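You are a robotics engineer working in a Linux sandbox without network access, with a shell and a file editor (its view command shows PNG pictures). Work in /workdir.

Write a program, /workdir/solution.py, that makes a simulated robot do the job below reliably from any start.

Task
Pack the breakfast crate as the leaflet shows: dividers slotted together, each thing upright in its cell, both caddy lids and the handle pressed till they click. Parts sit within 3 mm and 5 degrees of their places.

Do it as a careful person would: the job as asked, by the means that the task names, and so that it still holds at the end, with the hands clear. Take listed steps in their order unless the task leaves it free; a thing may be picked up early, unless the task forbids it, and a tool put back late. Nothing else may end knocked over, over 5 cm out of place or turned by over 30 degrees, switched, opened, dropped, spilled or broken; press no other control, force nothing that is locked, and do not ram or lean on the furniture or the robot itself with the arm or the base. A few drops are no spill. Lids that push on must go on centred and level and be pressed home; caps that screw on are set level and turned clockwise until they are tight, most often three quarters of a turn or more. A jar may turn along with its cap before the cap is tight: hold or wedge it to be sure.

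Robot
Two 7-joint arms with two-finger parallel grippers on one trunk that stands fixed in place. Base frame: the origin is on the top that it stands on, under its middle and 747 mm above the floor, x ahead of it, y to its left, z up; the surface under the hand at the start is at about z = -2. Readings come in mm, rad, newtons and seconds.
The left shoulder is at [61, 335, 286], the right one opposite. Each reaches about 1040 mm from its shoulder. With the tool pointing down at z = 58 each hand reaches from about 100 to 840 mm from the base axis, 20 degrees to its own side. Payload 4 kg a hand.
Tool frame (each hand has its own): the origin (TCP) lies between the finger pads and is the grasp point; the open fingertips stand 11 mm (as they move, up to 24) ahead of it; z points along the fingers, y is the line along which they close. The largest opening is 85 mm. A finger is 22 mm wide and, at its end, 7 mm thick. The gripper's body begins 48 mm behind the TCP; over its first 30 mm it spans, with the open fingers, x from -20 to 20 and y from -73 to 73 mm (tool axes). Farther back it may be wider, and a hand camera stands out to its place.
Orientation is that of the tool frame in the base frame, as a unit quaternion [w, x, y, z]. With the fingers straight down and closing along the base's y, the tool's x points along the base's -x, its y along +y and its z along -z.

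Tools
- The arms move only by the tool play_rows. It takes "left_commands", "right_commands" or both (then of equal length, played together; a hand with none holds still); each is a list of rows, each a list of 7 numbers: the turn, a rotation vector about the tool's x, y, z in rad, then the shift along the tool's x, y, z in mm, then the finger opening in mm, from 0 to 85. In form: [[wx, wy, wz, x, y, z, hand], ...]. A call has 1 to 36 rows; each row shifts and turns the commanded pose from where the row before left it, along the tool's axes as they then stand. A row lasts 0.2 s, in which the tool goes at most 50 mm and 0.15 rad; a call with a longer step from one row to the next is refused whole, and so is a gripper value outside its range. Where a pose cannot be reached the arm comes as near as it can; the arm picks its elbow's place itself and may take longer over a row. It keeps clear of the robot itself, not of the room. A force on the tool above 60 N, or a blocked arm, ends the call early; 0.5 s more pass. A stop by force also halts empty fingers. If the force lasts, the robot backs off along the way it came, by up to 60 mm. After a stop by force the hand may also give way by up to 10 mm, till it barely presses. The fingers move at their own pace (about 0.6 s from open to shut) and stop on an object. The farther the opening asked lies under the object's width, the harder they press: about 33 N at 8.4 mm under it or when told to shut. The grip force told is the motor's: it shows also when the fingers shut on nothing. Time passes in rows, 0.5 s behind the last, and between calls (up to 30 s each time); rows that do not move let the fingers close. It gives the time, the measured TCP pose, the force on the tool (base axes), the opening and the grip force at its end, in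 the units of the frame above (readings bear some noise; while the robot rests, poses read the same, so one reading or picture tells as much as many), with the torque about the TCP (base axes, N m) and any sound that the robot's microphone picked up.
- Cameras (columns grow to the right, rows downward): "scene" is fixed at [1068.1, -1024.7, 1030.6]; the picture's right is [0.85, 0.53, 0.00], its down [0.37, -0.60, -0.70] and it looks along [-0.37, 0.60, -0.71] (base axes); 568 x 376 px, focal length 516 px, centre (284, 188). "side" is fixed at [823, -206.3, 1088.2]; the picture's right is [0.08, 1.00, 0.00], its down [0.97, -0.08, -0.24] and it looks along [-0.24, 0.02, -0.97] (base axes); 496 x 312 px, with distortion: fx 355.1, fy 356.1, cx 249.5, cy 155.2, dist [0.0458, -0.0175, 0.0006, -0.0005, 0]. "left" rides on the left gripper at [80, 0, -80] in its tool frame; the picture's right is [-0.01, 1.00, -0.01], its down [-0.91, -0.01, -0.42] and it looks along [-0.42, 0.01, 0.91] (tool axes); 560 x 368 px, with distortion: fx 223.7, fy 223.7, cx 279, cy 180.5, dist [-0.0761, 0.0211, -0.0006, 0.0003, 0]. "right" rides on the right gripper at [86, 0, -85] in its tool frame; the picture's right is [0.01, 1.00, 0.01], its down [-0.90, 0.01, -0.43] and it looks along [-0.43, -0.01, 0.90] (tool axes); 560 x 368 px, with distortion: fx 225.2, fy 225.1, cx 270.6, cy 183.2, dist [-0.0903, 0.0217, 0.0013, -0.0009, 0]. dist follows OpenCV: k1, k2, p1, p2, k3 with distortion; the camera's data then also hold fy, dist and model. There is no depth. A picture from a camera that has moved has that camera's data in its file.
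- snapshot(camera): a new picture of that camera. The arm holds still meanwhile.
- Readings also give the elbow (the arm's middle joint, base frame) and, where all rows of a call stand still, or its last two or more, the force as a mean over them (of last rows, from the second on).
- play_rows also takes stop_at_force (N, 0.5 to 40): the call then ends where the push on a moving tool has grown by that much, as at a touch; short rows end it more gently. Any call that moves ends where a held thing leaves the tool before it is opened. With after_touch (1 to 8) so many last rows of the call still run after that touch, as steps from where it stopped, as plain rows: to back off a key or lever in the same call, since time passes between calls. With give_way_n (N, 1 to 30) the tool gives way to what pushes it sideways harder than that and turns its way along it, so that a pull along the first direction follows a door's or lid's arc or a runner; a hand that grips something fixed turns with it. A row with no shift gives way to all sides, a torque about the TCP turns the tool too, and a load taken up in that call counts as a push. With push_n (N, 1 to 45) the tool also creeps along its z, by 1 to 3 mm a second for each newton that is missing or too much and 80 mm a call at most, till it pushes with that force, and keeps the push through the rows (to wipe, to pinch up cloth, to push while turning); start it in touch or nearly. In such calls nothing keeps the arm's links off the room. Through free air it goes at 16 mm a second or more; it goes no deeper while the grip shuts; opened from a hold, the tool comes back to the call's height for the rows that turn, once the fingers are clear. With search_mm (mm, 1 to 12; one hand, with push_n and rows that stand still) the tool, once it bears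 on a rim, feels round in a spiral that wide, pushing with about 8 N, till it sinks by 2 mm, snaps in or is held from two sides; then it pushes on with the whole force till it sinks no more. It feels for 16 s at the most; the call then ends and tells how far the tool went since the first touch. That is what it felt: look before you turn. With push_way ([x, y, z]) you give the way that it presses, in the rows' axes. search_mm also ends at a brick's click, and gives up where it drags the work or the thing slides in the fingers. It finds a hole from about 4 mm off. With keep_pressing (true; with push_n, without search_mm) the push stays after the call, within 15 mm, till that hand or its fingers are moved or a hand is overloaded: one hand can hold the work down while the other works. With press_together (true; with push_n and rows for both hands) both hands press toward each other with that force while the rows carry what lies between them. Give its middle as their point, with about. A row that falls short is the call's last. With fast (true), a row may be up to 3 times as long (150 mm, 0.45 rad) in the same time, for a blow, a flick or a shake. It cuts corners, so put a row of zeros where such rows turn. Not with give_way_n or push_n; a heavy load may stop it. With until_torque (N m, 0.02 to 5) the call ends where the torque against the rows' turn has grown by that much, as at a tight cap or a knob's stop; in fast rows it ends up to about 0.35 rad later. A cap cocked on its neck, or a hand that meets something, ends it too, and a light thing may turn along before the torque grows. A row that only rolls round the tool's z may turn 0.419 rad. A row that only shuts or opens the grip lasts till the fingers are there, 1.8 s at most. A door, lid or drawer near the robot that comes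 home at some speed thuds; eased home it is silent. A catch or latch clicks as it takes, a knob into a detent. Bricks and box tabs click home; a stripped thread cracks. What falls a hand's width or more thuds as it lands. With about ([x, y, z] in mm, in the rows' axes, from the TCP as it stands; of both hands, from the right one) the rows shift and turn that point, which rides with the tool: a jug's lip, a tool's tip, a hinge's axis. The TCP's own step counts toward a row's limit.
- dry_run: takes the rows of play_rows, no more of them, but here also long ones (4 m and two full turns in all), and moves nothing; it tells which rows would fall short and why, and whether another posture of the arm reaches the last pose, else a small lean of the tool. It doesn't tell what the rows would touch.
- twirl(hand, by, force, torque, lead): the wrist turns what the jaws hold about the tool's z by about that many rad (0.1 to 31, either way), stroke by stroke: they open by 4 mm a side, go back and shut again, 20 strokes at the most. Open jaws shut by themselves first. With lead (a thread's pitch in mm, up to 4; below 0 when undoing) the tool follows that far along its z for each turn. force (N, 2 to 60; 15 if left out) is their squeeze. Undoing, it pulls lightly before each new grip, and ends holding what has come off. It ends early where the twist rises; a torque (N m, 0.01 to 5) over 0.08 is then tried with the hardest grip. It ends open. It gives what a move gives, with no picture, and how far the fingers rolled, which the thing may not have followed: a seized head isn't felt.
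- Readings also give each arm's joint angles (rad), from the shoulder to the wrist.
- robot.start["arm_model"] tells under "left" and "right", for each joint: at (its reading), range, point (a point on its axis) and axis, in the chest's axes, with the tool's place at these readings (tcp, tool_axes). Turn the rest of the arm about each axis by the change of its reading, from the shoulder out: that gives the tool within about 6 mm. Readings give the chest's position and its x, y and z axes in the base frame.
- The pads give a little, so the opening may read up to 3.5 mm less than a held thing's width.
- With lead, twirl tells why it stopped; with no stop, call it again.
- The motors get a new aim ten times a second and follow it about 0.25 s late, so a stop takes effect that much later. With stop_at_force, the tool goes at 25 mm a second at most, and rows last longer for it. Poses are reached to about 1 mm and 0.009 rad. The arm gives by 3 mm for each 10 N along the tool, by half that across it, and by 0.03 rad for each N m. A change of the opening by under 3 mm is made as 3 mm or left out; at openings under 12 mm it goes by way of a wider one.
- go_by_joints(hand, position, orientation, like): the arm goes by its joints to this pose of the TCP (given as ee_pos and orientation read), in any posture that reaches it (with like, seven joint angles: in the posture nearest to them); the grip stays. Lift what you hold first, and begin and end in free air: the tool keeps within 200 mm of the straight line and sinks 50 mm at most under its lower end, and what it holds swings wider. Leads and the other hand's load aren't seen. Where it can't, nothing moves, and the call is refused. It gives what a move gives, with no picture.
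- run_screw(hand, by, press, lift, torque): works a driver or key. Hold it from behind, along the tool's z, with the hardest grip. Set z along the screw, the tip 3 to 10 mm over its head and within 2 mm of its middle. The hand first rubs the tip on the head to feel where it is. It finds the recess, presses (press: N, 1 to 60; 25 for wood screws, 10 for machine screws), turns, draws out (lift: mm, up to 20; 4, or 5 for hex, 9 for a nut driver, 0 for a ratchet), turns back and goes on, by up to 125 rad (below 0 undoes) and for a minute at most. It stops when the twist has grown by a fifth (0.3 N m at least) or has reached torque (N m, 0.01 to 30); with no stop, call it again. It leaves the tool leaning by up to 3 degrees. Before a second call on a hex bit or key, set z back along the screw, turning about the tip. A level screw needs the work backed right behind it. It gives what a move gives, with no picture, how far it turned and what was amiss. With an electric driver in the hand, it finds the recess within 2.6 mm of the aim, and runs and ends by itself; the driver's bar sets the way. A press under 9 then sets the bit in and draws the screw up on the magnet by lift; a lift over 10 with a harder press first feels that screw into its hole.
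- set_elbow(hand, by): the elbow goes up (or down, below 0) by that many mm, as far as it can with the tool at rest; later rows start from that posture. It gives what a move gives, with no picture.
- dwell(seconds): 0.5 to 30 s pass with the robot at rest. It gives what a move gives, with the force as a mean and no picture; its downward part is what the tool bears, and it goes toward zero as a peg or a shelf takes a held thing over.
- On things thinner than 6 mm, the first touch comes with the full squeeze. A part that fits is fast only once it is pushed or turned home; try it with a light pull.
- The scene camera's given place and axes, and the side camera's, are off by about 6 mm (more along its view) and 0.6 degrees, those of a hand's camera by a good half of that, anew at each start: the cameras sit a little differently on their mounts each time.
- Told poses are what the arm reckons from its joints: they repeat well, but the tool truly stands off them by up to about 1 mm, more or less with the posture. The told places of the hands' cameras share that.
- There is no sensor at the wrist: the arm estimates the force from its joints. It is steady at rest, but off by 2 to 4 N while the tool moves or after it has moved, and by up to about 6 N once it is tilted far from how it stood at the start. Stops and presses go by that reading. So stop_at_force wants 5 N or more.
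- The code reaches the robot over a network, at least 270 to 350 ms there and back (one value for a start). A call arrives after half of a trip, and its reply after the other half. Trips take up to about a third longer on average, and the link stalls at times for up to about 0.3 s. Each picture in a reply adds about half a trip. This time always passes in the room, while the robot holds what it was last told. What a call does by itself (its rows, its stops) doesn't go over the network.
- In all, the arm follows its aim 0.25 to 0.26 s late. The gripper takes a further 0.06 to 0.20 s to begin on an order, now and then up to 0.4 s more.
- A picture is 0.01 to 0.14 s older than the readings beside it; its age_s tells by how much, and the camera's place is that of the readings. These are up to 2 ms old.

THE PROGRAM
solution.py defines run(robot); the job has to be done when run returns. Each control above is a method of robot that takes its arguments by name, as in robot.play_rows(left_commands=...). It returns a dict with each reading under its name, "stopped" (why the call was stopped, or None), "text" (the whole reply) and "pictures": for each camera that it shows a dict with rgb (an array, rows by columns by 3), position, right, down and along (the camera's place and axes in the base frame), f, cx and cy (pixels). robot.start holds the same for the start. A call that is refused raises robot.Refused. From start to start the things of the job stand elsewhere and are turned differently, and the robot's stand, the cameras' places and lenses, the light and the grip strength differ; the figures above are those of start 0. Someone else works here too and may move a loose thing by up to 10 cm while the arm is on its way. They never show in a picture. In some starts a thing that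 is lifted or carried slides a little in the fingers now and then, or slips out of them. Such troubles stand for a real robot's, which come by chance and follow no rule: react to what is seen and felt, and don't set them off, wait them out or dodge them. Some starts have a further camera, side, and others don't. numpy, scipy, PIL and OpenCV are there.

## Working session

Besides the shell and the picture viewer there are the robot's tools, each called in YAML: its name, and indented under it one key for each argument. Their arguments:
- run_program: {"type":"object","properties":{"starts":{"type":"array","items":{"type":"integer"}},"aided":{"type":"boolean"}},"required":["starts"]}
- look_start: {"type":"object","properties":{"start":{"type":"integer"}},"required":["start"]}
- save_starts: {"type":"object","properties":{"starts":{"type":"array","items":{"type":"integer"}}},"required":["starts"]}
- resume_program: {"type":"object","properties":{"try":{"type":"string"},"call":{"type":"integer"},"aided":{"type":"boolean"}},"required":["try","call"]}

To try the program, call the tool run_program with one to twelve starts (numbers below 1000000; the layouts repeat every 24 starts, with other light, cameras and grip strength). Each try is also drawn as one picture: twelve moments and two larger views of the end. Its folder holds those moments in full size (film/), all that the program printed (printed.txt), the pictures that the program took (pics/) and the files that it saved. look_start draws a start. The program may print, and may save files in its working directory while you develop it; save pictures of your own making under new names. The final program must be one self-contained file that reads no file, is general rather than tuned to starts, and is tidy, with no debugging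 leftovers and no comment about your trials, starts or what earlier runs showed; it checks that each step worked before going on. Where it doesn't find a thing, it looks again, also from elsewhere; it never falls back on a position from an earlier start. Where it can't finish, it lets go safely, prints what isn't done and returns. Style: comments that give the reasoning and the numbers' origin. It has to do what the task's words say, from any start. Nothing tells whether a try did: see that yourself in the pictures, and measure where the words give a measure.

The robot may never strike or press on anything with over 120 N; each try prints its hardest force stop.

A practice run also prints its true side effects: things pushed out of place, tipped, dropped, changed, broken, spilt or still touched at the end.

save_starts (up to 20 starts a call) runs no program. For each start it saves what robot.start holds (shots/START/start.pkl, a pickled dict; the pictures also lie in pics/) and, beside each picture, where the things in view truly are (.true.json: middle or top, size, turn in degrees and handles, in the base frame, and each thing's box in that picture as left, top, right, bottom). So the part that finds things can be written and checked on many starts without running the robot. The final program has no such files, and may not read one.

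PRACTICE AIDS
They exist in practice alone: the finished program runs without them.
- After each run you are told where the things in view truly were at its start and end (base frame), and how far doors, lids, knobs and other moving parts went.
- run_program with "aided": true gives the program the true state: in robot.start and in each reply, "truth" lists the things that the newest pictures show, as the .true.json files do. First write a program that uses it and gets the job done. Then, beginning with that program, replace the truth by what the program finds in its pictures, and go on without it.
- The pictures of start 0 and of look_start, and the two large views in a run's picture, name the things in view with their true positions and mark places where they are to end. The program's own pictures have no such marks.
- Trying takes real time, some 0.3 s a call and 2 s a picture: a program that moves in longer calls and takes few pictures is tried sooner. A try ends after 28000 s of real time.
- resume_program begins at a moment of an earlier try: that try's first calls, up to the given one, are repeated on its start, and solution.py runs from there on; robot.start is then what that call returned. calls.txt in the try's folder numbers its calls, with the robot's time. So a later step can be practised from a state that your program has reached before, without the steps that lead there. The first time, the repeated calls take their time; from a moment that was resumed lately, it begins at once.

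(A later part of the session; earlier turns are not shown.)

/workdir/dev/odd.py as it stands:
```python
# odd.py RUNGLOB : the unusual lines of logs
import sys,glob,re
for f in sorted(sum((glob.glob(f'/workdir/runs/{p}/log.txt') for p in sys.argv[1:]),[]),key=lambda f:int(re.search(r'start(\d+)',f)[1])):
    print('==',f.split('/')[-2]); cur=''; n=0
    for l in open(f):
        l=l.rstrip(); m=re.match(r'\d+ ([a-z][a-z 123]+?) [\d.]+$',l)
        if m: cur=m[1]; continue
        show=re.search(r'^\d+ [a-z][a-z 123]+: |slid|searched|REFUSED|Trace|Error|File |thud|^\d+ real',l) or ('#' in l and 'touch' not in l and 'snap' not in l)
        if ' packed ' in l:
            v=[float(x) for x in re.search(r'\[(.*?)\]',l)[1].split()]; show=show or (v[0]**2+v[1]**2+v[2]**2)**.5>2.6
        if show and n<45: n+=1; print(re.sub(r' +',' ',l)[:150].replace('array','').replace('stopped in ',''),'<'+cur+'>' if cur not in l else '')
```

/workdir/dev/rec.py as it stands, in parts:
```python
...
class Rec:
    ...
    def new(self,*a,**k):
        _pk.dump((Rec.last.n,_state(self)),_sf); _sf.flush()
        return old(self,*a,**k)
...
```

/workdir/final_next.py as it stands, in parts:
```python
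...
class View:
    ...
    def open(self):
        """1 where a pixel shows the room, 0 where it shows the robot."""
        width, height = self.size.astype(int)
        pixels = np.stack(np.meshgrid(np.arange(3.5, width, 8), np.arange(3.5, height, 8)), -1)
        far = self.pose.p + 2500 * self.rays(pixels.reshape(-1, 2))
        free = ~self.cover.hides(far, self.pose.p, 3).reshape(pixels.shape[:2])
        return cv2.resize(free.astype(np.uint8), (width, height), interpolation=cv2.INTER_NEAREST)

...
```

```bash
cd /workdir && OMP_NUM_THREADS=1 python dev/odd.py 'runs/041*' 2>&1 | tail -20; grep -n "anchor" runs/041_start174/log.txt | cut -c1-130 | head -50; cat dev/acc.py
```

```text
14:94     anchor left [ 0.5 -0.1  1.6] [ 1.7 -0.7  0. ] [0.92 0.85]
19:105     anchor left [-0.8 -1.4  1.6] [-0.1 -1.8  0. ] [0.9  0.87]
25:119     anchor left [-0.1 -1.   1.6] [ 0.7 -0.3  0. ] [0.92 0.89]
30:130     anchor left [-1.5  0.9  1.6] [-0.4  0.3  0. ] [0.94 0.9 ]
36:144     anchor left [-0.  -0.6  1.6] [ 0.6 -0.7  0. ] [0.92 0.88]
40:157     anchor left [-0.7 -1.2  1.6] [ 0.3 -1.1  0. ] [0.91 0.9 ]
46:171     anchor left [0.3 0.3 1.6] [1.4 0.3 0. ] [0.92 0.89]
50:184     anchor left [ 1.2 -1.1  1.6] [ 2.3 -1.1  0. ] [0.93 0.92]
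56:199     anchor left [0.  0.  1.6] [ 1.2 -0.5  0. ] [0.92 0.92]
61:210     anchor left [ 1.  -1.4  1.6] [ 1.8 -2.   0.8] [0.9  0.95]
67:224     anchor right [0.2 0.2 0. ] [0.2 0.1 1.6] [0.94 0.78]
70:233     anchor right [ 0.  -0.1  0.8] [-0.1 -0.1  1.6] [0.84 0.8 ]
76:249     anchor right [0.1 0.2 0. ] [-0.4  0.1  0.8] [0.95 0.72]
79:258     anchor right [0. 0. 0.] [-0.6 -0.1  0.8] [0.89 0.75]
85:272     anchor right [-0.1 -0.1  0. ] [-0.5 -0.8  0. ] [0.92 0.76]
88:281     anchor right [0.2 0.3 0. ] [-0.5 -0.7  0. ] [0.88 0.77]
91:294     anchor right [-0.1  0.   0. ] [-0.6 -1.   0. ] [0.89 0.76]
97:309     anchor right [-0.2 -0.2  0. ] [-0.8 -1.4  0. ] [0.82 0.78]
100:318     anchor right [0.2 0.1 0. ] [-0.5 -1.3  0. ] [0.84 0.76]
106:332     anchor right [-0.3 -0.7  0. ] [-0.5 -0.1  1.6] [0.96 0.82]
109:341     anchor right [-0.1  0.3  0. ] [-0.5  0.6  0.8] [0.93 0.83]
112:354     anchor right [ 0.  -0.1  0. ] [-0.3  0.2  0.8] [0.94 0.81]
118:368     anchor right [0.3 0.1 0. ] [-0.5  0.2  0.8] [0.96 0.8 ]
121:377     anchor right [-0.3  0.   0. ] [-0.8  0.1  0.8] [0.9 0.8]
127:391     anchor right [-0.   0.4  0. ] [-0.6 -0.7  0. ] [0.96 0.84]
130:400     anchor right [ 0.4 -0.1  0. ] [-0.6 -1.1  0. ] [0.9  0.84]
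136:414     anchor right [-0.1  0.2  0. ] [-1.1 -1.1  0. ] [0.86 0.84]
139:423     anchor right [-0.2 -0.1  0. ] [-1.  -1.3  0. ] [0.84 0.84]
142:436     anchor right [ 0.2 -0.   0. ] [-0.9 -1.2  0. ] [0.86 0.82]
148:452     anchor left [-0.3 -1.   1.6] [-0.2  0.3  0. ] [0.83 0.87]
156:469     anchor left [0.2 0.3 1.6] [0.2 1.3 0. ] [0.8  0.86]
159:482     anchor left [-0.2 -0.1  1.6] [0.1 1.1 0. ] [0.8  0.87]
165:496     anchor right [0.1 0.3 0. ] [-0.6 -0.6  0. ] [0.95 0.83]
176:515     anchor right [ 0.  -0.2  0. ] [-0.7 -0.8  0. ] [0.92 0.83]
179:528     anchor right [-0.  -0.1  0. ] [-0.7 -0.6  0. ] [0.89 0.83]
185:543     anchor right [0.  0.1 0. ] [-0.7  0.3  0.8] [0.92 0.84]
188:552     anchor right [ 0.1 -0.2  0. ] [-0.7  0.3  0.8] [0.94 0.83]
194:566     anchor right [-0.4  0.3  0. ] [-1.  -0.1  0. ] [0.86 0.84]
197:577     anchor right [0.2 0.  0. ] [ 0.3 -0.4  0.8] [0.88 0.84]
203:592     anchor right [ 0.2 -0.   0. ] [ 0.3 -1.4  0. ] [0.81 0.79]
206:601     anchor right [0.  0.2 0. ] [ 0.1 -1.5  0. ] [0.88 0.82]
209:614     anchor right [-0.1  0.2  0. ] [-0.1 -1.   0.8] [0.88 0.83]
215:630     anchor left [-0.5 -0.4  0. ] [ 0.5 -0.3  0.8] [0.78 0.83]
218:639     anchor left [ 0.2 -0.4  0. ] [0.8 0.4 0. ] [0.77 0.83]
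236:667     anchor left [0.4 0.2 1.6] [0.1 1.  0. ] [0.8  0.83]
246:685     anchor left [ 0.2 -0.1  0.8] [-0.1  0.8  0. ] [0.79 0.84]
# usage: acc.py BATCH <<< "start: x y x y ... (16 things in the reply's order)"
import sys,re,glob,numpy as np
N=['milk','orange juice','berry juice','water','tea lid','muesli','biscuits','coffee lid','jam','salt','pepper']
G=np.array([complex(x,y) for x in (-60,0,60) for y in (-90,-30,30,90)][:11])
allerr=[];allm={n:[] for n in N}
for l in sys.stdin:
    if not l.strip(): continue
    open('ends.txt','a').write(sys.argv[1]+' '+l)
    s,*v=map(int,re.findall(r'-?\d+',l)); P=np.array(v[::2])+1j*np.array(v[1::2])
    A=np.c_[G,np.ones(11)]; a,c=np.linalg.lstsq(A,P[5:],rcond=None)[0]
    D=(P[:5]-c)/a; GD=np.round(D.real/30)*30+1j*np.round(D.imag/60)*60
    log=glob.glob(f'../runs/{sys.argv[1]}_start{s}/log.txt'); L=open(log[0]).read() if log else ''
    m=re.search(r'CRATE \[(.*)\] (\S+) (\S+)',L)
    if m: a=float(m[3])*np.exp(1j*np.radians(float(m[2])))
    c=(P[:5]-a*GD).mean()
    E=(P[5:]-c-a*G)*abs(a)/a
    out=[]
    for n,e in zip(N,E):
        k=re.findall(rf'packed {n} \[(.*?)\]',L)
        me=complex(*map(float,k[-1].split()[:2])) if k else 0
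        allerr.append(abs(e)); allm[n].append((e,e-me))
        if abs(e)>1.9: out.append(f'{n} true {e.real:.1f},{e.imag:.1f} ({abs(e):.1f}) seen {me.real:.1f},{me.imag:.1f}')
    print(s,f'max {abs(E).max():.1f} div {abs(P[:5]-c-a*GD).max():.1f}','; '.join(out))
print('rms',np.sqrt(np.mean(np.square(allerr))).round(2))
for n in N:
    M=np.array(allm[n]); print(f'{n:13} mean true {M[:,0].mean():.1f} rms {np.sqrt((abs(M[:,0])**2).mean()):.2f} | true-seen mean {M[:,1].mean():.1f} rms {np.sqrt((abs(M[:,1])**2).mean()):.2f}')
```

View /workdir/runs/041_start174/film.png

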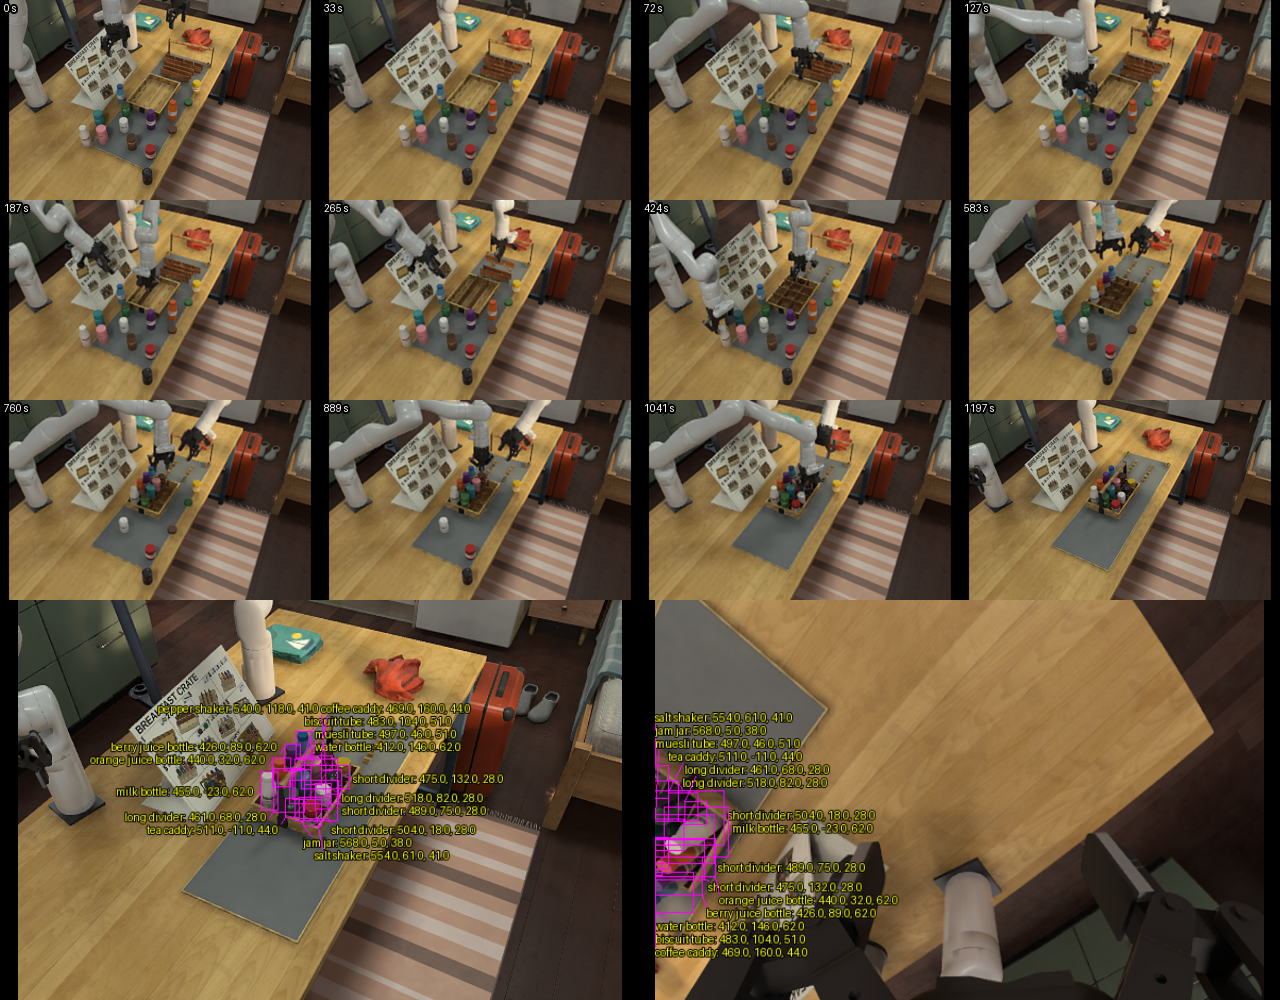

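```bash
cd /workdir/dev && python acc.py 041 <<< "174: 518 82 461 68 489 75 475 132 504 18 455 -23 440 32 426 89 412 146 511 -11 497 46 483 104 469 160 568 5 554 61 540 118" | head -2; cd /workdir && python dev/final.py && cp solution.py final_042.py && grep -n "open(\|DBG\|pickle\|imwrite" solution.py
```

```text
174 max 1.4 div 0.5 
rms 0.95
2456 lines; long: [] trailing []
undefined set()
365:    def open(self):
```

run_program:
  starts: [179,180,181,182,183,184,185,186,187,188,189,190]

```text
start 179: the program ran to its end; ended at 1247 s after 728 calls; force stops 0; side effects: none; picture: runs/042_start179/film.png
truly, at the start (base frame, mm): long divider middle [551.0, 271.0, 26.0], turned -4.0 degrees; long divider middle [557.0, 318.0, 26.0], turned -2.0 degrees; short divider middle [551.0, 181.0, 26.0], turned -2.0 degrees; short divider middle [553.0, 215.0, 26.0], turned -2.0 degrees; short divider middle [554.0, 250.0, 26.0], turned -2.0 degrees; milk bottle middle [380.0, -435.0, 52.0], turned 173.0 degrees; orange juice bottle middle [484.0, -264.0, 60.0], turned -76.0 degrees; berry juice bottle middle [406.0, -263.0, 60.0], turned -67.0 degrees; water bottle middle [650.0, -233.0, 60.0], turned -106.0 degrees; tea caddy middle [588.0, -193.0, 42.0], turned 55.0 degrees; muesli tube middle [658.0, -115.0, 49.0], turned 38.0 degrees; biscuit tube middle [404.0, -208.0, 49.0], turned 178.0 degrees; coffee caddy middle [431.0, -317.0, 42.0], turned -82.0 degrees; jam jar middle [619.0, -440.0, 28.0], turned 33.0 degrees; salt shaker middle [478.0, -176.0, 40.0], turned -154.0 degrees; pepper shaker middle [671.0, -365.0, 40.0], turned -93.0 degrees
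truly, at the end (base frame, mm): long divider middle [478.0, -4.0, 32.0], turned -92.0 degrees; long divider middle [537.0, -6.0, 32.0], turned -92.0 degrees; short divider middle [509.0, 55.0, 32.0], turned -2.0 degrees; short divider middle [505.0, -64.0, 32.0], turned -2.0 degrees; short divider middle [507.0, -5.0, 32.0], turned -2.0 degrees; milk bottle middle [445.0, -92.0, 66.0], turned 154.0 degrees; orange juice bottle middle [447.0, -33.0, 66.0], turned -128.0 degrees; berry juice bottle middle [448.0, 27.0, 66.0], turned -149.0 degrees; water bottle middle [452.0, 86.0, 66.0], turned -158.0 degrees; tea caddy middle [504.0, -93.0, 48.0], turned 4.0 degrees; muesli tube middle [506.0, -35.0, 55.0], turned -14.0 degrees; biscuit tube middle [508.0, 25.0, 55.0], turned 116.0 degrees; coffee caddy middle [510.0, 84.0, 48.0], turned -133.0 degrees; jam jar middle [564.0, -96.0, 42.0], turned 19.0 degrees; salt shaker middle [565.0, -36.0, 46.0], turned 153.0 degrees; pepper shaker middle [568.0, 22.0, 46.0], turned -134.0 degrees
jam: it slipped out of the fingers
The crate is packed.

start 180: the program ran to its end; ended at 1395 s after 793 calls; force stops 0; side effects: none; picture: runs/042_start180/film.png
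truly, at the start (base frame, mm): long divider middle [751.0, 254.0, 27.0], turned -41.0 degrees; long divider middle [767.0, 272.0, 27.0], turned -43.0 degrees; short divider middle [665.0, 155.0, 27.0], turned -43.0 degrees; short divider middle [690.0, 182.0, 27.0], turned -43.0 degrees; short divider middle [714.0, 208.0, 27.0], turned -43.0 degrees; milk bottle middle [381.0, -200.0, 63.0], turned -23.0 degrees; orange juice bottle middle [280.0, -184.0, 63.0], turned -70.0 degrees; berry juice bottle middle [388.0, 173.0, 17.0], turned 30.0 degrees; water bottle middle [179.0, -199.0, 63.0], turned 102.0 degrees; tea caddy middle [237.0, -357.0, 17.0], turned 125.0 degrees; muesli tube middle [171.0, -29.0, 17.0], turned -121.0 degrees; biscuit tube middle [422.0, -122.0, 51.0], turned 137.0 degrees; coffee caddy middle [327.0, 92.0, 17.0], turned -141.0 degrees; jam jar middle [458.0, -220.0, 37.0], turned 89.0 degrees; salt shaker middle [70.0, -154.0, 16.0], turned -130.0 degrees; pepper shaker middle [335.0, -361.0, 41.0], turned -64.0 degrees
truly, at the end (base frame, mm): long divider middle [484.0, 57.0, 33.0], turned -133.0 degrees; long divider middle [530.0, 14.0, 33.0], turned -133.0 degrees; short divider middle [465.0, -10.0, 33.0], turned -43.0 degrees; short divider middle [507.0, 36.0, 33.0], turned -43.0 degrees; short divider middle [549.0, 82.0, 33.0], turned -43.0 degrees; milk bottle middle [399.0, 10.0, 69.0], turned 44.0 degrees; orange juice bottle middle [440.0, 54.0, 69.0], turned -4.0 degrees; berry juice bottle middle [482.0, 100.0, 69.0], turned -36.0 degrees; water bottle middle [526.0, 145.0, 69.0], turned 170.0 degrees; tea caddy middle [444.0, -33.0, 50.0], turned -1.0 degrees; muesli tube middle [487.0, 12.0, 57.0], turned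 113.0 degrees; biscuit tube middle [528.0, 59.0, 57.0], turned -155.0 degrees; coffee caddy middle [570.0, 104.0, 50.0], turned 116.0 degrees; jam jar middle [490.0, -74.0, 43.0], turned 166.0 degrees; salt shaker middle [532.0, -29.0, 47.0], turned 51.0 degrees; pepper shaker middle [574.0, 16.0, 47.0], turned 34.0 degrees
tea: it is hard to get at, and waits
tea lid: it is hard to get at, and waits
coffee lid: it is hard to get at, and waits
honey: the honey isn't where it was
handle: the handle isn't where it was
The crate is packed.

start 181: the program ran to its end; ended at 1257 s after 722 calls; force stops 0; side effects: none; picture: runs/042_start181/film.png
truly, at the start (base frame, mm): long divider middle [522.0, 328.0, 25.0], turned -6.0 degrees; long divider middle [526.0, 363.0, 25.0], turned -6.0 degrees; short divider middle [511.0, 223.0, 25.0], turned -6.0 degrees; short divider middle [515.0, 258.0, 25.0], turned -6.0 degrees; short divider middle [519.0, 293.0, 25.0], turned -6.0 degrees; milk bottle middle [213.0, -285.0, 15.0], turned -92.0 degrees; orange juice bottle middle [606.0, 11.0, 60.0], turned 110.0 degrees; berry juice bottle middle [330.0, -348.0, 60.0], turned 76.0 degrees; water bottle middle [314.0, -224.0, 60.0], turned 20.0 degrees; tea caddy middle [517.0, -359.0, 42.0], turned 47.0 degrees; muesli tube middle [393.0, -197.0, 49.0], turned 1.0 degrees; biscuit tube middle [499.0, -223.0, 49.0], turned -122.0 degrees; coffee caddy middle [273.0, -74.0, 35.0], turned 131.0 degrees; jam jar middle [586.0, -273.0, 35.0], turned 161.0 degrees; salt shaker middle [309.0, 89.0, 15.0], turned -95.0 degrees; pepper shaker middle [577.0, -366.0, 39.0], turned 60.0 degrees
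truly, at the end (base frame, mm): long divider middle [430.0, 38.0, 31.0], turned -97.0 degrees; long divider middle [491.0, 31.0, 31.0], turned -97.0 degrees; short divider middle [467.0, 95.0, 31.0], turned -7.0 degrees; short divider middle [453.0, -26.0, 31.0], turned -7.0 degrees; short divider middle [460.0, 34.0, 31.0], turned -7.0 degrees; milk bottle middle [390.0, -48.0, 66.0], turned 55.0 degrees; orange juice bottle middle [397.0, 12.0, 66.0], turned 172.0 degrees; berry juice bottle middle [403.0, 72.0, 66.0], turned 32.0 degrees; water bottle middle [412.0, 133.0, 66.0], turned 122.0 degrees; tea caddy middle [450.0, -56.0, 47.0], turned 0.0 degrees; muesli tube middle [458.0, 5.0, 55.0], turned -76.0 degrees; biscuit tube middle [465.0, 65.0, 55.0], turned 170.0 degrees; coffee caddy middle [471.0, 125.0, 47.0], turned -159.0 degrees; jam jar middle [511.0, -63.0, 41.0], turned 114.0 degrees; salt shaker middle [518.0, -3.0, 45.0], turned 116.0 degrees; pepper shaker middle [525.0, 58.0, 45.0], turned 13.0 degrees
coffee: the hands can't meet
The crate is packed.

start 182: the program ran to its end; ended at 1201 s after 701 calls; force stops 0; side effects: none; picture: runs/042_start182/film.png
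truly, at the start (base frame, mm): long divider middle [520.0, 310.0, 26.0], turned 7.0 degrees; long divider middle [508.0, 358.0, 26.0], turned 7.0 degrees; short divider middle [525.0, 223.0, 26.0], turned 7.0 degrees; short divider middle [521.0, 256.0, 26.0], turned 7.0 degrees; short divider middle [523.0, 280.0, 26.0], turned 9.0 degrees; milk bottle middle [454.0, -235.0, 60.0], turned -61.0 degrees; orange juice bottle middle [663.0, -304.0, 60.0], turned 167.0 degrees; berry juice bottle middle [562.0, -148.0, 60.0], turned -90.0 degrees; water bottle middle [371.0, -354.0, 17.0], turned 99.0 degrees; tea caddy middle [633.0, -383.0, 34.0], turned 65.0 degrees; muesli tube middle [403.0, -147.0, 41.0], turned -173.0 degrees; biscuit tube middle [717.0, -374.0, 41.0], turned -38.0 degrees; coffee caddy middle [391.0, -64.0, 34.0], turned 105.0 degrees; jam jar middle [611.0, -203.0, 36.0], turned -137.0 degrees; salt shaker middle [446.0, -147.0, 40.0], turned 118.0 degrees; pepper shaker middle [550.0, -291.0, 40.0], turned -79.0 degrees
truly, at the end (base frame, mm): long divider middle [487.0, 30.0, 32.0], turned -83.0 degrees; long divider middle [545.0, 37.0, 32.0], turned -83.0 degrees; short divider middle [523.0, -25.0, 32.0], turned 7.0 degrees; short divider middle [509.0, 92.0, 32.0], turned 7.0 degrees; short divider middle [516.0, 34.0, 32.0], turned 7.0 degrees; milk bottle middle [469.0, -62.0, 66.0], turned -104.0 degrees; orange juice bottle middle [462.0, -3.0, 66.0], turned 134.0 degrees; berry juice bottle middle [453.0, 54.0, 66.0], turned -132.0 degrees; water bottle middle [446.0, 113.0, 66.0], turned 76.0 degrees; tea caddy middle [528.0, -54.0, 48.0], turned 26.0 degrees; muesli tube middle [520.0, 3.0, 55.0], turned 134.0 degrees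; biscuit tube middle [512.0, 61.0, 55.0], turned -70.0 degrees; coffee caddy middle [506.0, 120.0, 48.0], turned 20.0 degrees; jam jar middle [586.0, -47.0, 42.0], turned 180.0 degrees; salt shaker middle [578.0, 11.0, 46.0], turned 66.0 degrees; pepper shaker middle [571.0, 69.0, 46.0], turned -102.0 degrees
The crate is packed.

start 183: the program ran to its end; ended at 1473 s after 852 calls; force stops 0; side effects: none; picture: runs/042_start183/film.png
truly, at the start (base frame, mm): long divider middle [695.0, 288.0, 23.0], turned -34.0 degrees; long divider middle [715.0, 318.0, 23.0], turned -34.0 degrees; short divider middle [635.0, 200.0, 23.0], turned -34.0 degrees; short divider middle [655.0, 229.0, 23.0], turned -34.0 degrees; short divider middle [687.0, 266.0, 23.0], turned -32.0 degrees; milk bottle middle [92.0, -150.0, 13.0], turned -127.0 degrees; orange juice bottle middle [273.0, -226.0, 59.0], turned -19.0 degrees; berry juice bottle middle [253.0, 44.0, 40.0], turned -106.0 degrees; water bottle middle [351.0, -162.0, 59.0], turned -78.0 degrees; tea caddy middle [406.0, -317.0, 40.0], turned -93.0 degrees; muesli tube middle [282.0, -170.0, 47.0], turned 63.0 degrees; biscuit tube middle [292.0, -87.0, 47.0], turned 173.0 degrees; coffee caddy middle [433.0, -123.0, 40.0], turned -86.0 degrees; jam jar middle [312.0, -289.0, 34.0], turned 142.0 degrees; salt shaker middle [385.0, -213.0, 37.0], turned 177.0 degrees; pepper shaker middle [477.0, -231.0, 37.0], turned 107.0 degrees
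truly, at the end (base frame, mm): long divider middle [480.0, 76.0, 29.0], turned 56.0 degrees; long divider middle [531.0, 42.0, 29.0], turned 56.0 degrees; short divider middle [471.0, 8.0, 29.0], turned -34.0 degrees; short divider middle [541.0, 110.0, 29.0], turned -34.0 degrees; short divider middle [505.0, 59.0, 29.0], turned -34.0 degrees; milk bottle middle [402.0, 16.0, 65.0], turned 42.0 degrees; orange juice bottle middle [438.0, 69.0, 65.0], turned 56.0 degrees; berry juice bottle middle [471.0, 120.0, 65.0], turned -57.0 degrees; water bottle middle [506.0, 170.0, 65.0], turned -9.0 degrees; tea caddy middle [455.0, -17.0, 46.0], turned 14.0 degrees; muesli tube middle [488.0, 33.0, 53.0], turned 140.0 degrees; biscuit tube middle [523.0, 84.0, 53.0], turned -132.0 degrees; coffee caddy middle [558.0, 135.0, 46.0], turned -25.0 degrees; jam jar middle [505.0, -52.0, 40.0], turned 48.0 degrees; salt shaker middle [540.0, -1.0, 43.0], turned -84.0 degrees; pepper shaker middle [575.0, 50.0, 43.0], turned -157.0 degrees
long divider 2: it slipped out of the fingers
orange juice: it slipped out of the fingers
coffee: the coffee lid isn't where it was
salt: it slipped out of the fingers
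The crate is packed.

start 184: the program ran to its end; ended at 1450 s after 809 calls; force stops 0; side effects: none; picture: runs/042_start184/film.png
truly, at the start (base frame, mm): long divider middle [503.0, 335.0, 30.0], turned 1.0 degrees; long divider middle [495.0, 354.0, 30.0], turned 1.0 degrees; short divider middle [506.0, 230.0, 30.0], turned 1.0 degrees; short divider middle [505.0, 265.0, 30.0], turned 1.0 degrees; short divider middle [504.0, 300.0, 30.0], turned 1.0 degrees; milk bottle middle [282.0, -333.0, 20.0], turned -93.0 degrees; orange juice bottle middle [559.0, -459.0, 20.0], turned 0.0 degrees; berry juice bottle middle [390.0, -139.0, 65.0], turned 46.0 degrees; water bottle middle [435.0, -229.0, 65.0], turned 64.0 degrees; tea caddy middle [627.0, -360.0, 47.0], turned 119.0 degrees; muesli tube middle [284.0, -226.0, 20.0], turned -84.0 degrees; biscuit tube middle [508.0, -447.0, 21.0], turned 176.0 degrees; coffee caddy middle [468.0, -172.0, 47.0], turned 144.0 degrees; jam jar middle [575.0, -223.0, 40.0], turned 60.0 degrees; salt shaker middle [443.0, -334.0, 44.0], turned 156.0 degrees; pepper shaker middle [626.0, -104.0, 44.0], turned 176.0 degrees
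truly, at the end (base frame, mm): long divider middle [446.0, 34.0, 36.0], turned -89.0 degrees; long divider middle [507.0, 35.0, 36.0], turned -89.0 degrees; short divider middle [475.0, 96.0, 36.0], turned 1.0 degrees; short divider middle [477.0, -26.0, 36.0], turned 1.0 degrees; short divider middle [476.0, 35.0, 36.0], turned 1.0 degrees; milk bottle middle [418.0, -59.0, 71.0], turned 165.0 degrees; orange juice bottle middle [417.0, 1.0, 71.0], turned 150.0 degrees; berry juice bottle middle [415.0, 62.0, 71.0], turned -25.0 degrees; water bottle middle [414.0, 124.0, 71.0], turned 15.0 degrees; tea caddy middle [479.0, -57.0, 53.0], turned 43.0 degrees; muesli tube middle [476.0, 4.0, 60.0], turned 143.0 degrees; biscuit tube middle [477.0, 65.0, 60.0], turned -161.0 degrees; coffee caddy middle [475.0, 125.0, 53.0], turned 84.0 degrees; jam jar middle [539.0, -55.0, 46.0], turned 10.0 degrees; salt shaker middle [538.0, 5.0, 50.0], turned 118.0 degrees; pepper shaker middle [538.0, 66.0, 50.0], turned 128.0 degrees
orange juice: it is hard to get at, and waits
The crate is packed.

start 185: the program ran to its end; ended at 1303 s after 725 calls; force stops 0; side effects: none; picture: runs/042_start185/film.png
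truly, at the start (base frame, mm): long divider middle [501.0, 370.0, 27.0], turned 11.0 degrees; long divider middle [487.0, 414.0, 27.0], turned 12.0 degrees; short divider middle [520.0, 270.0, 27.0], turned 11.0 degrees; short divider middle [513.0, 304.0, 27.0], turned 11.0 degrees; short divider middle [507.0, 337.0, 27.0], turned 11.0 degrees; milk bottle middle [544.0, -405.0, 18.0], turned 9.0 degrees; orange juice bottle middle [667.0, -332.0, 53.0], turned 51.0 degrees; berry juice bottle middle [414.0, -108.0, 53.0], turned 98.0 degrees; water bottle middle [536.0, -90.0, 61.0], turned -109.0 degrees; tea caddy middle [549.0, -227.0, 43.0], turned 80.0 degrees; muesli tube middle [479.0, -259.0, 50.0], turned 112.0 degrees; biscuit tube middle [645.0, -216.0, 50.0], turned -51.0 degrees; coffee caddy middle [708.0, -58.0, 43.0], turned -72.0 degrees; jam jar middle [721.0, -143.0, 37.0], turned -39.0 degrees; salt shaker middle [578.0, -177.0, 41.0], turned 20.0 degrees; pepper shaker middle [614.0, -77.0, 41.0], turned -24.0 degrees
truly, at the end (base frame, mm): long divider middle [488.0, 77.0, 33.0], turned -79.0 degrees; long divider middle [546.0, 88.0, 33.0], turned -79.0 degrees; short divider middle [527.0, 24.0, 33.0], turned 11.0 degrees; short divider middle [506.0, 140.0, 33.0], turned 10.0 degrees; short divider middle [516.0, 82.0, 33.0], turned 11.0 degrees; milk bottle middle [475.0, -14.0, 67.0], turned 77.0 degrees; orange juice bottle middle [465.0, 42.0, 67.0], turned 22.0 degrees; berry juice bottle middle [454.0, 100.0, 67.0], turned 38.0 degrees; water bottle middle [442.0, 157.0, 67.0], turned -168.0 degrees; tea caddy middle [533.0, -4.0, 49.0], turned 43.0 degrees; muesli tube middle [522.0, 53.0, 56.0], turned 73.0 degrees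; biscuit tube middle [512.0, 110.0, 56.0], turned -90.0 degrees; coffee caddy middle [500.0, 168.0, 49.0], turned -123.0 degrees; jam jar middle [591.0, 7.0, 43.0], turned -68.0 degrees; salt shaker middle [580.0, 64.0, 47.0], turned -18.0 degrees; pepper shaker middle [570.0, 122.0, 47.0], turned -44.0 degrees
tea lid: it is hard to get at, and waits
The crate is packed.

start 186: the program ran to its end; ended at 1175 s after 659 calls; force stops 0; side effects: none; picture: runs/042_start186/film.png
truly, at the start (base frame, mm): long divider middle [548.0, 288.0, 26.0], turned 1.0 degrees; long divider middle [547.0, 323.0, 26.0], turned 1.0 degrees; short divider middle [555.0, 161.0, 26.0], turned 6.0 degrees; short divider middle [549.0, 219.0, 26.0], turned 1.0 degrees; short divider middle [543.0, 269.0, 26.0], turned 0.0 degrees; milk bottle middle [314.0, -277.0, 16.0], turned -89.0 degrees; orange juice bottle middle [680.0, -395.0, 61.0], turned -57.0 degrees; berry juice bottle middle [440.0, -188.0, 61.0], turned 131.0 degrees; water bottle middle [512.0, -355.0, 61.0], turned 27.0 degrees; tea caddy middle [520.0, -222.0, 42.0], turned -85.0 degrees; muesli tube middle [322.0, -181.0, 16.0], turned -84.0 degrees; biscuit tube middle [679.0, -209.0, 50.0], turned -97.0 degrees; coffee caddy middle [451.0, -269.0, 42.0], turned 168.0 degrees; jam jar middle [569.0, -309.0, 36.0], turned -136.0 degrees; salt shaker middle [663.0, -127.0, 40.0], turned -84.0 degrees; pepper shaker middle [604.0, -399.0, 40.0], turned -108.0 degrees
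truly, at the end (base frame, mm): long divider middle [550.0, -7.0, 32.0], turned 92.0 degrees; long divider middle [490.0, -9.0, 32.0], turned -88.0 degrees; short divider middle [518.0, 53.0, 32.0], turned 2.0 degrees; short divider middle [522.0, -69.0, 32.0], turned 2.0 degrees; short divider middle [519.0, -8.0, 32.0], turned 1.0 degrees; milk bottle middle [463.0, -100.0, 67.0], turned -111.0 degrees; orange juice bottle middle [460.0, -40.0, 67.0], turned -95.0 degrees; berry juice bottle middle [458.0, 20.0, 67.0], turned 87.0 degrees; water bottle middle [456.0, 81.0, 67.0], turned -10.0 degrees; tea caddy middle [523.0, -98.0, 48.0], turned -134.0 degrees; muesli tube middle [520.0, -38.0, 56.0], turned 155.0 degrees; biscuit tube middle [520.0, 22.0, 56.0], turned -156.0 degrees; coffee caddy middle [517.0, 83.0, 48.0], turned 111.0 degrees; jam jar middle [583.0, -96.0, 42.0], turned -174.0 degrees; salt shaker middle [581.0, -37.0, 46.0], turned -132.0 degrees; pepper shaker middle [579.0, 23.0, 46.0], turned -136.0 degrees
The crate is packed.

start 187: the program ran to its end; ended at 1274 s after 736 calls; force stops 0; side effects: none; picture: runs/042_start187/film.png
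truly, at the start (base frame, mm): long divider middle [564.0, 358.0, 23.0], turned -6.0 degrees; long divider middle [568.0, 392.0, 23.0], turned -6.0 degrees; short divider middle [554.0, 255.0, 23.0], turned -6.0 degrees; short divider middle [557.0, 274.0, 23.0], turned -5.0 degrees; short divider middle [561.0, 323.0, 23.0], turned -6.0 degrees; milk bottle middle [452.0, -361.0, 49.0], turned -93.0 degrees; orange juice bottle middle [485.0, -127.0, 58.0], turned -67.0 degrees; berry juice bottle middle [324.0, -32.0, 29.0], turned -101.0 degrees; water bottle middle [529.0, -236.0, 58.0], turned -97.0 degrees; tea caddy middle [581.0, -384.0, 13.0], turned -1.0 degrees; muesli tube middle [273.0, -186.0, 14.0], turned -95.0 degrees; biscuit tube middle [446.0, -180.0, 47.0], turned -77.0 degrees; coffee caddy middle [636.0, -31.0, 39.0], turned 124.0 degrees; jam jar middle [479.0, -279.0, 33.0], turned -14.0 degrees; salt shaker middle [649.0, -214.0, 37.0], turned -96.0 degrees; pepper shaker middle [593.0, -123.0, 37.0], turned -65.0 degrees
truly, at the end (base frame, mm): long divider middle [474.0, 74.0, 29.0], turned -96.0 degrees; long divider middle [533.0, 67.0, 29.0], turned -96.0 degrees; short divider middle [503.0, 71.0, 29.0], turned -6.0 degrees; short divider middle [509.0, 130.0, 29.0], turned -6.0 degrees; short divider middle [497.0, 11.0, 29.0], turned -6.0 degrees; milk bottle middle [435.0, -13.0, 63.0], turned -139.0 degrees; orange juice bottle middle [442.0, 48.0, 63.0], turned -143.0 degrees; berry juice bottle middle [447.0, 105.0, 63.0], turned -59.0 degrees; water bottle middle [453.0, 165.0, 63.0], turned -153.0 degrees; tea caddy middle [494.0, -19.0, 45.0], turned 0.0 degrees; muesli tube middle [500.0, 41.0, 52.0], turned -10.0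 degrees; biscuit tube middle [507.0, 101.0, 52.0], turned -145.0 degrees; coffee caddy middle [513.0, 159.0, 45.0], turned -153.0 degrees; jam jar middle [554.0, -24.0, 39.0], turned -71.0 degrees; salt shaker middle [559.0, 34.0, 43.0], turned -153.0 degrees; pepper shaker middle [566.0, 94.0, 43.0], turned -121.0 degrees
The crate is packed.

start 188: the program ran to its end; ended at 1384 s after 793 calls; force stops 0; side effects: none; picture: runs/042_start188/film.png
truly, at the start (base frame, mm): long divider middle [516.0, 313.0, 30.0], turned 9.0 degrees; long divider middle [512.0, 370.0, 30.0], turned 10.0 degrees; short divider middle [525.0, 198.0, 30.0], turned 7.0 degrees; short divider middle [527.0, 252.0, 30.0], turned 9.0 degrees; short divider middle [522.0, 288.0, 31.0], turned 9.0 degrees; milk bottle middle [617.0, -178.0, 66.0], turned 160.0 degrees; orange juice bottle middle [647.0, -337.0, 66.0], turned 160.0 degrees; berry juice bottle middle [491.0, -161.0, 66.0], turned 60.0 degrees; water bottle middle [513.0, -334.0, 66.0], turned -12.0 degrees; tea caddy middle [728.0, -268.0, 47.0], turned -38.0 degrees; muesli tube middle [473.0, -248.0, 55.0], turned -86.0 degrees; biscuit tube middle [561.0, -151.0, 55.0], turned -104.0 degrees; coffee caddy middle [579.0, -340.0, 47.0], turned -83.0 degrees; jam jar middle [737.0, -185.0, 41.0], turned 50.0 degrees; salt shaker middle [473.0, -392.0, 45.0], turned -28.0 degrees; pepper shaker middle [760.0, -439.0, 19.0], turned -174.0 degrees
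truly, at the end (base frame, mm): long divider middle [498.0, 12.0, 36.0], turned -81.0 degrees; long divider middle [559.0, 22.0, 36.0], turned -81.0 degrees; short divider middle [538.0, -44.0, 36.0], turned 9.0 degrees; short divider middle [518.0, 79.0, 36.0], turned 9.0 degrees; short divider middle [528.0, 18.0, 36.0], turned 9.0 degrees; milk bottle middle [482.0, -84.0, 72.0], turned 120.0 degrees; orange juice bottle middle [473.0, -22.0, 72.0], turned 130.0 degrees; berry juice bottle middle [463.0, 38.0, 72.0], turned 19.0 degrees; water bottle middle [452.0, 100.0, 72.0], turned -42.0 degrees; tea caddy middle [544.0, -74.0, 53.0], turned -37.0 degrees; muesli tube middle [533.0, -12.0, 61.0], turned -127.0 degrees; biscuit tube middle [524.0, 48.0, 61.0], turned -157.0 degrees; coffee caddy middle [514.0, 109.0, 53.0], turned -122.0 degrees; jam jar middle [605.0, -65.0, 47.0], turned 178.0 degrees; salt shaker middle [595.0, -2.0, 51.0], turned -39.0 degrees; pepper shaker middle [584.0, 57.0, 51.0], turned -35.0 degrees
short divider 1: the short divider 2 isn't where it was
short divider 2: it slipped out of the fingers
jam: it slipped out of the fingers
The crate is packed.

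start 189: the program ran to its end; ended at 1326 s after 758 calls; force stops 0; side effects: none; picture: runs/042_start189/film.png
truly, at the start (base frame, mm): long divider middle [687.0, 280.0, 23.0], turned -33.0 degrees; long divider middle [706.0, 309.0, 23.0], turned -33.0 degrees; short divider middle [619.0, 181.0, 23.0], turned -27.0 degrees; short divider middle [650.0, 221.0, 23.0], turned -33.0 degrees; short divider middle [669.0, 251.0, 23.0], turned -33.0 degrees; milk bottle middle [149.0, -122.0, 13.0], turned 57.0 degrees; orange juice bottle middle [444.0, -238.0, 58.0], turned 22.0 degrees; berry juice bottle middle [346.0, -156.0, 58.0], turned -167.0 degrees; water bottle middle [173.0, -258.0, 49.0], turned 45.0 degrees; tea caddy middle [270.0, -103.0, 39.0], turned -80.0 degrees; muesli tube middle [424.0, -290.0, 47.0], turned 32.0 degrees; biscuit tube middle [457.0, -341.0, 47.0], turned -32.0 degrees; coffee caddy middle [254.0, -253.0, 39.0], turned -127.0 degrees; jam jar middle [334.0, -400.0, 13.0], turned -32.0 degrees; salt shaker middle [321.0, -55.0, 37.0], turned 50.0 degrees; pepper shaker middle [390.0, -98.0, 37.0], turned -117.0 degrees
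truly, at the end (base frame, mm): long divider middle [483.0, 68.0, 29.0], turned 57.0 degrees; long divider middle [534.0, 35.0, 29.0], turned 57.0 degrees; short divider middle [476.0, 1.0, 29.0], turned -33.0 degrees; short divider middle [508.0, 52.0, 29.0], turned -33.0 degrees; short divider middle [541.0, 103.0, 29.0], turned -33.0 degrees; milk bottle middle [410.0, 7.0, 63.0], turned 134.0 degrees; orange juice bottle middle [442.0, 58.0, 63.0], turned 109.0 degrees; berry juice bottle middle [475.0, 109.0, 63.0], turned -89.0 degrees; water bottle middle [507.0, 160.0, 63.0], turned 50.0 degrees; tea caddy middle [460.0, -25.0, 45.0], turned -11.0 degrees; muesli tube middle [491.0, 26.0, 52.0], turned 149.0 degrees; biscuit tube middle [524.0, 77.0, 52.0], turned 74.0 degrees; coffee caddy middle [558.0, 128.0, 45.0], turned -41.0 degrees; jam jar middle [511.0, -57.0, 39.0], turned 26.0 degrees; salt shaker middle [544.0, -7.0, 43.0], turned 146.0 degrees; pepper shaker middle [575.0, 45.0, 43.0], turned -40.0 degrees
tea lid: it is hard to get at, and waits
salt: the salt isn't where it was
The crate is packed.

start 190: the program ran to its end; ended at 1346 s after 744 calls; force stops 0; side effects: none; picture: runs/042_start190/film.png
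truly, at the start (base frame, mm): long divider middle [575.0, 322.0, 28.0], turned 2.0 degrees; long divider middle [574.0, 357.0, 28.0], turned 2.0 degrees; short divider middle [578.0, 215.0, 28.0], turned 2.0 degrees; short divider middle [577.0, 250.0, 28.0], turned 2.0 degrees; short divider middle [576.0, 286.0, 28.0], turned 2.0 degrees; milk bottle middle [471.0, -272.0, 64.0], turned 47.0 degrees; orange juice bottle middle [463.0, -163.0, 64.0], turned 2.0 degrees; berry juice bottle middle [633.0, -168.0, 64.0], turned -84.0 degrees; water bottle middle [558.0, -367.0, 64.0], turned -57.0 degrees; tea caddy middle [608.0, -301.0, 45.0], turned 173.0 degrees; muesli tube middle [354.0, -389.0, 18.0], turned 96.0 degrees; biscuit tube middle [628.0, -469.0, 18.0], turned 180.0 degrees; coffee caddy middle [537.0, -171.0, 45.0], turned 145.0 degrees; jam jar middle [739.0, -199.0, 39.0], turned -154.0 degrees; salt shaker middle [370.0, -233.0, 17.0], turned 88.0 degrees; pepper shaker middle [714.0, -106.0, 43.0], turned 21.0 degrees
truly, at the end (base frame, mm): long divider middle [520.0, 18.0, 34.0], turned -89.0 degrees; long divider middle [582.0, 20.0, 34.0], turned -88.0 degrees; short divider middle [553.0, -43.0, 34.0], turned 2.0 degrees; short divider middle [549.0, 81.0, 34.0], turned 1.0 degrees; short divider middle [551.0, 19.0, 34.0], turned 2.0 degrees; milk bottle middle [493.0, -76.0, 70.0], turned -1.0 degrees; orange juice bottle middle [491.0, -14.0, 70.0], turned -65.0 degrees; berry juice bottle middle [490.0, 48.0, 70.0], turned -132.0 degrees; water bottle middle [489.0, 110.0, 70.0], turned -94.0 degrees; tea caddy middle [556.0, -74.0, 51.0], turned 133.0 degrees; muesli tube middle [552.0, -13.0, 59.0], turned -150.0 degrees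; biscuit tube middle [552.0, 50.0, 59.0], turned 31.0 degrees; coffee caddy middle [550.0, 112.0, 51.0], turned 108.0 degrees; jam jar middle [617.0, -72.0, 45.0], turned -32.0 degrees; salt shaker middle [614.0, -10.0, 49.0], turned 76.0 degrees; pepper shaker middle [613.0, 52.0, 49.0], turned -17.0 degrees
The crate is packed.
```

```bash
cd /workdir/dev && python acc.py 042 <<'E'
179: 478 -4 537 -6 509 55 505 -64 507 -5 445 -92 447 -33 448 27 452 86 504 -93 506 -35 508 25 510 84 564 -96 565 -36 568 22
180: 484 57 530 14 465 -10 507 36 549 82 399 10 440 54 482 100 526 145 444 -33 487 12 528 59 570 104 490 -74 532 -29 574 16
181: 430 38 491 31 467 95 453 -26 460 34 390 -48 397 12 403 72 412 133 450 -56 458 5 465 65 471 125 511 -63 518 -3 525 58
182: 487 30 545 37 523 -25 509 92 516 34 469 -62 462 -3 453 54 446 113 528 -54 520 3 512 61 506 120 586 -47 578 11 571 69
183: 480 76 531 42 471 8 541 110 505 59 402 16 438 69 471 120 506 170 455 -17 488 33 523 84 558 135 505 -52 540 -1 575 50
184: 446 34 507 35 475 96 477 -26 476 35 418 -59 417 1 415 62 414 124 479 -57 476 4 477 65 475 125 539 -55 538 5 538 66
185: 488 77 546 88 527 24 506 140 516 82 475 -14 465 42 454 100 442 157 533 -4 522 53 512 110 500 168 591 7 580 64 570 122
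186: 550 -7 490 -9 518 53 522 -69 519 -8 463 -100 460 -40 458 20 456 81 523 -98 520 -38 520 22 517 83 583 -96 581 -37 579 23
187: 474 74 533 67 503 71 509 130 497 11 435 -13 442 48 447 105 453 165 494 -19 500 41 507 101 513 159 554 -24 559 34 566 94
188: 498 12 559 22 538 -44 518 79 528 18 482 -84 473 -22 463 38 452 100 544 -74 533 -12 524 48 514 109 605 -65 595 -2 584 57
189: 483 68 534 35 476 1 508 52 541 103 410 7 442 58 475 109 507 160 460 -25 491 26 524 77 558 128 511 -57 544 -7 575 45
190: 520 18 582 20 553 -43 549 81 551 19 493 -76 491 -14 490 48 489 110 556 -74 552 -13 552 50 550 112 617 -72 614 -10 613 52
E
ls ../runs/042_start179 ../runs/042_start179/film; ls ../runs/042_start179/pics | tail -12; tail -5 ../runs/042_start179/calls.txt
```

```text
179 max 1.0 div 0.6 
180 max 1.8 div 0.9 
181 max 1.7 div 0.6 
182 max 1.8 div 0.6 
183 max 1.4 div 0.9 
184 max 2.2 div 0.7 orange juice true 0.8,-2.0 (2.2) seen 0.0,0.0
185 max 1.4 div 0.9 
186 max 1.2 div 0.8 
187 max 1.4 div 0.6 
188 max 1.5 div 0.6 
189 max 1.4 div 0.6 
190 max 2.4 div 0.3 water true 2.4,-0.1 (2.4) seen 0.0,0.0; tea lid true 2.4,-0.3 (2.4) seen 0.0,0.0
rms 1.06
milk          mean true 0.4-0.2j rms 1.00 | true-seen mean 0.4-0.2j rms 1.00
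orange juice  mean true 0.5-0.1j rms 1.17 | true-seen mean 0.5-0.1j rms 1.17
berry juice   mean true 0.0-0.4j rms 1.16 | true-seen mean 0.0-0.4j rms 1.16
water         mean true 0.5+0.0j rms 1.20 | true-seen mean 0.5+0.0j rms 1.20
tea lid       mean true 0.6-0.0j rms 1.05 | true-seen mean 0.6-0.0j rms 1.05
muesli        mean true -0.0-0.3j rms 1.06 | true-seen mean -0.0-0.3j rms 1.06
biscuits      mean true 0.6-0.2j rms 1.16 | true-seen mean 0.6-0.2j rms 1.16
coffee lid    mean true 0.5-0.2j rms 0.94 | true-seen mean 0.5-0.2j rms 0.94
jam           mean true 0.5+0.0j rms 0.82 | true-seen mean 0.5+0.0j rms 0.82
salt          mean true 0.3-0.1j rms 0.91 | true-seen mean 0.3-0.1j rms 0.91
pepper        mean true 0.6-0.3j rms 1.08 | true-seen mean 0.6-0.3j rms 1.08
../runs/042_start179:
calls.txt
film
film.png
pics
printed.txt
solution.py

../runs/042_start179/film:
00_0s.png
01_36s.png
02_77s.png
03_149s.png
04_209s.png
05_294s.png
06_414s.png
07_570s.png
08_745s.png
09_917s.png
10_1073s.png
11_1247s.png
767_left.json
767_left.png
768_right.json
768_right.png
773_right.json
773_right.png
776_right.json
776_right.png
779_right.json
779_right.png
782_right.json
782_right.png
724 1235.4 s snapshot
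725 1237.6 s dry_run
726 1241.8 s play_rows
727 1243.5 s play_rows
728 1246.9 s go_by_joints
```

```bash
cd /workdir && cat > dev/endpics.py <<'E'
import sys,glob,re
from PIL import Image, ImageDraw
runs=sorted(glob.glob(f'/workdir/runs/{sys.argv[1]}_start*'))[int(sys.argv[2]):int(sys.argv[3])]
W,H=480,400
out=Image.new('RGB',(W*3,H*len(runs)))
for r,run in enumerate(runs):
    pics=sorted(glob.glob(run+'/pics/*.png'),key=lambda p:int(re.findall(r'(\d+)_\w+\.png',p)[0]))[-3:]
    for c,p in enumerate(pics):
        im=Image.open(p).convert('RGB').crop((280-150,184-140,280+150,184+110)).resize((W,H),Image.LANCZOS)
        ImageDraw.Draw(im).text((4,4),run.split('/')[-1]+' '+p.split('/')[-1],fill='white')
        out.paste(im,(c*W,r*H))
out.save(f'/workdir/v/end{sys.argv[2]}.png')
E
python dev/endpics.py 042 0 4; python dev/endpics.py 042 4 8; python dev/endpics.py 042 8 12
```

```text
(no output)
```

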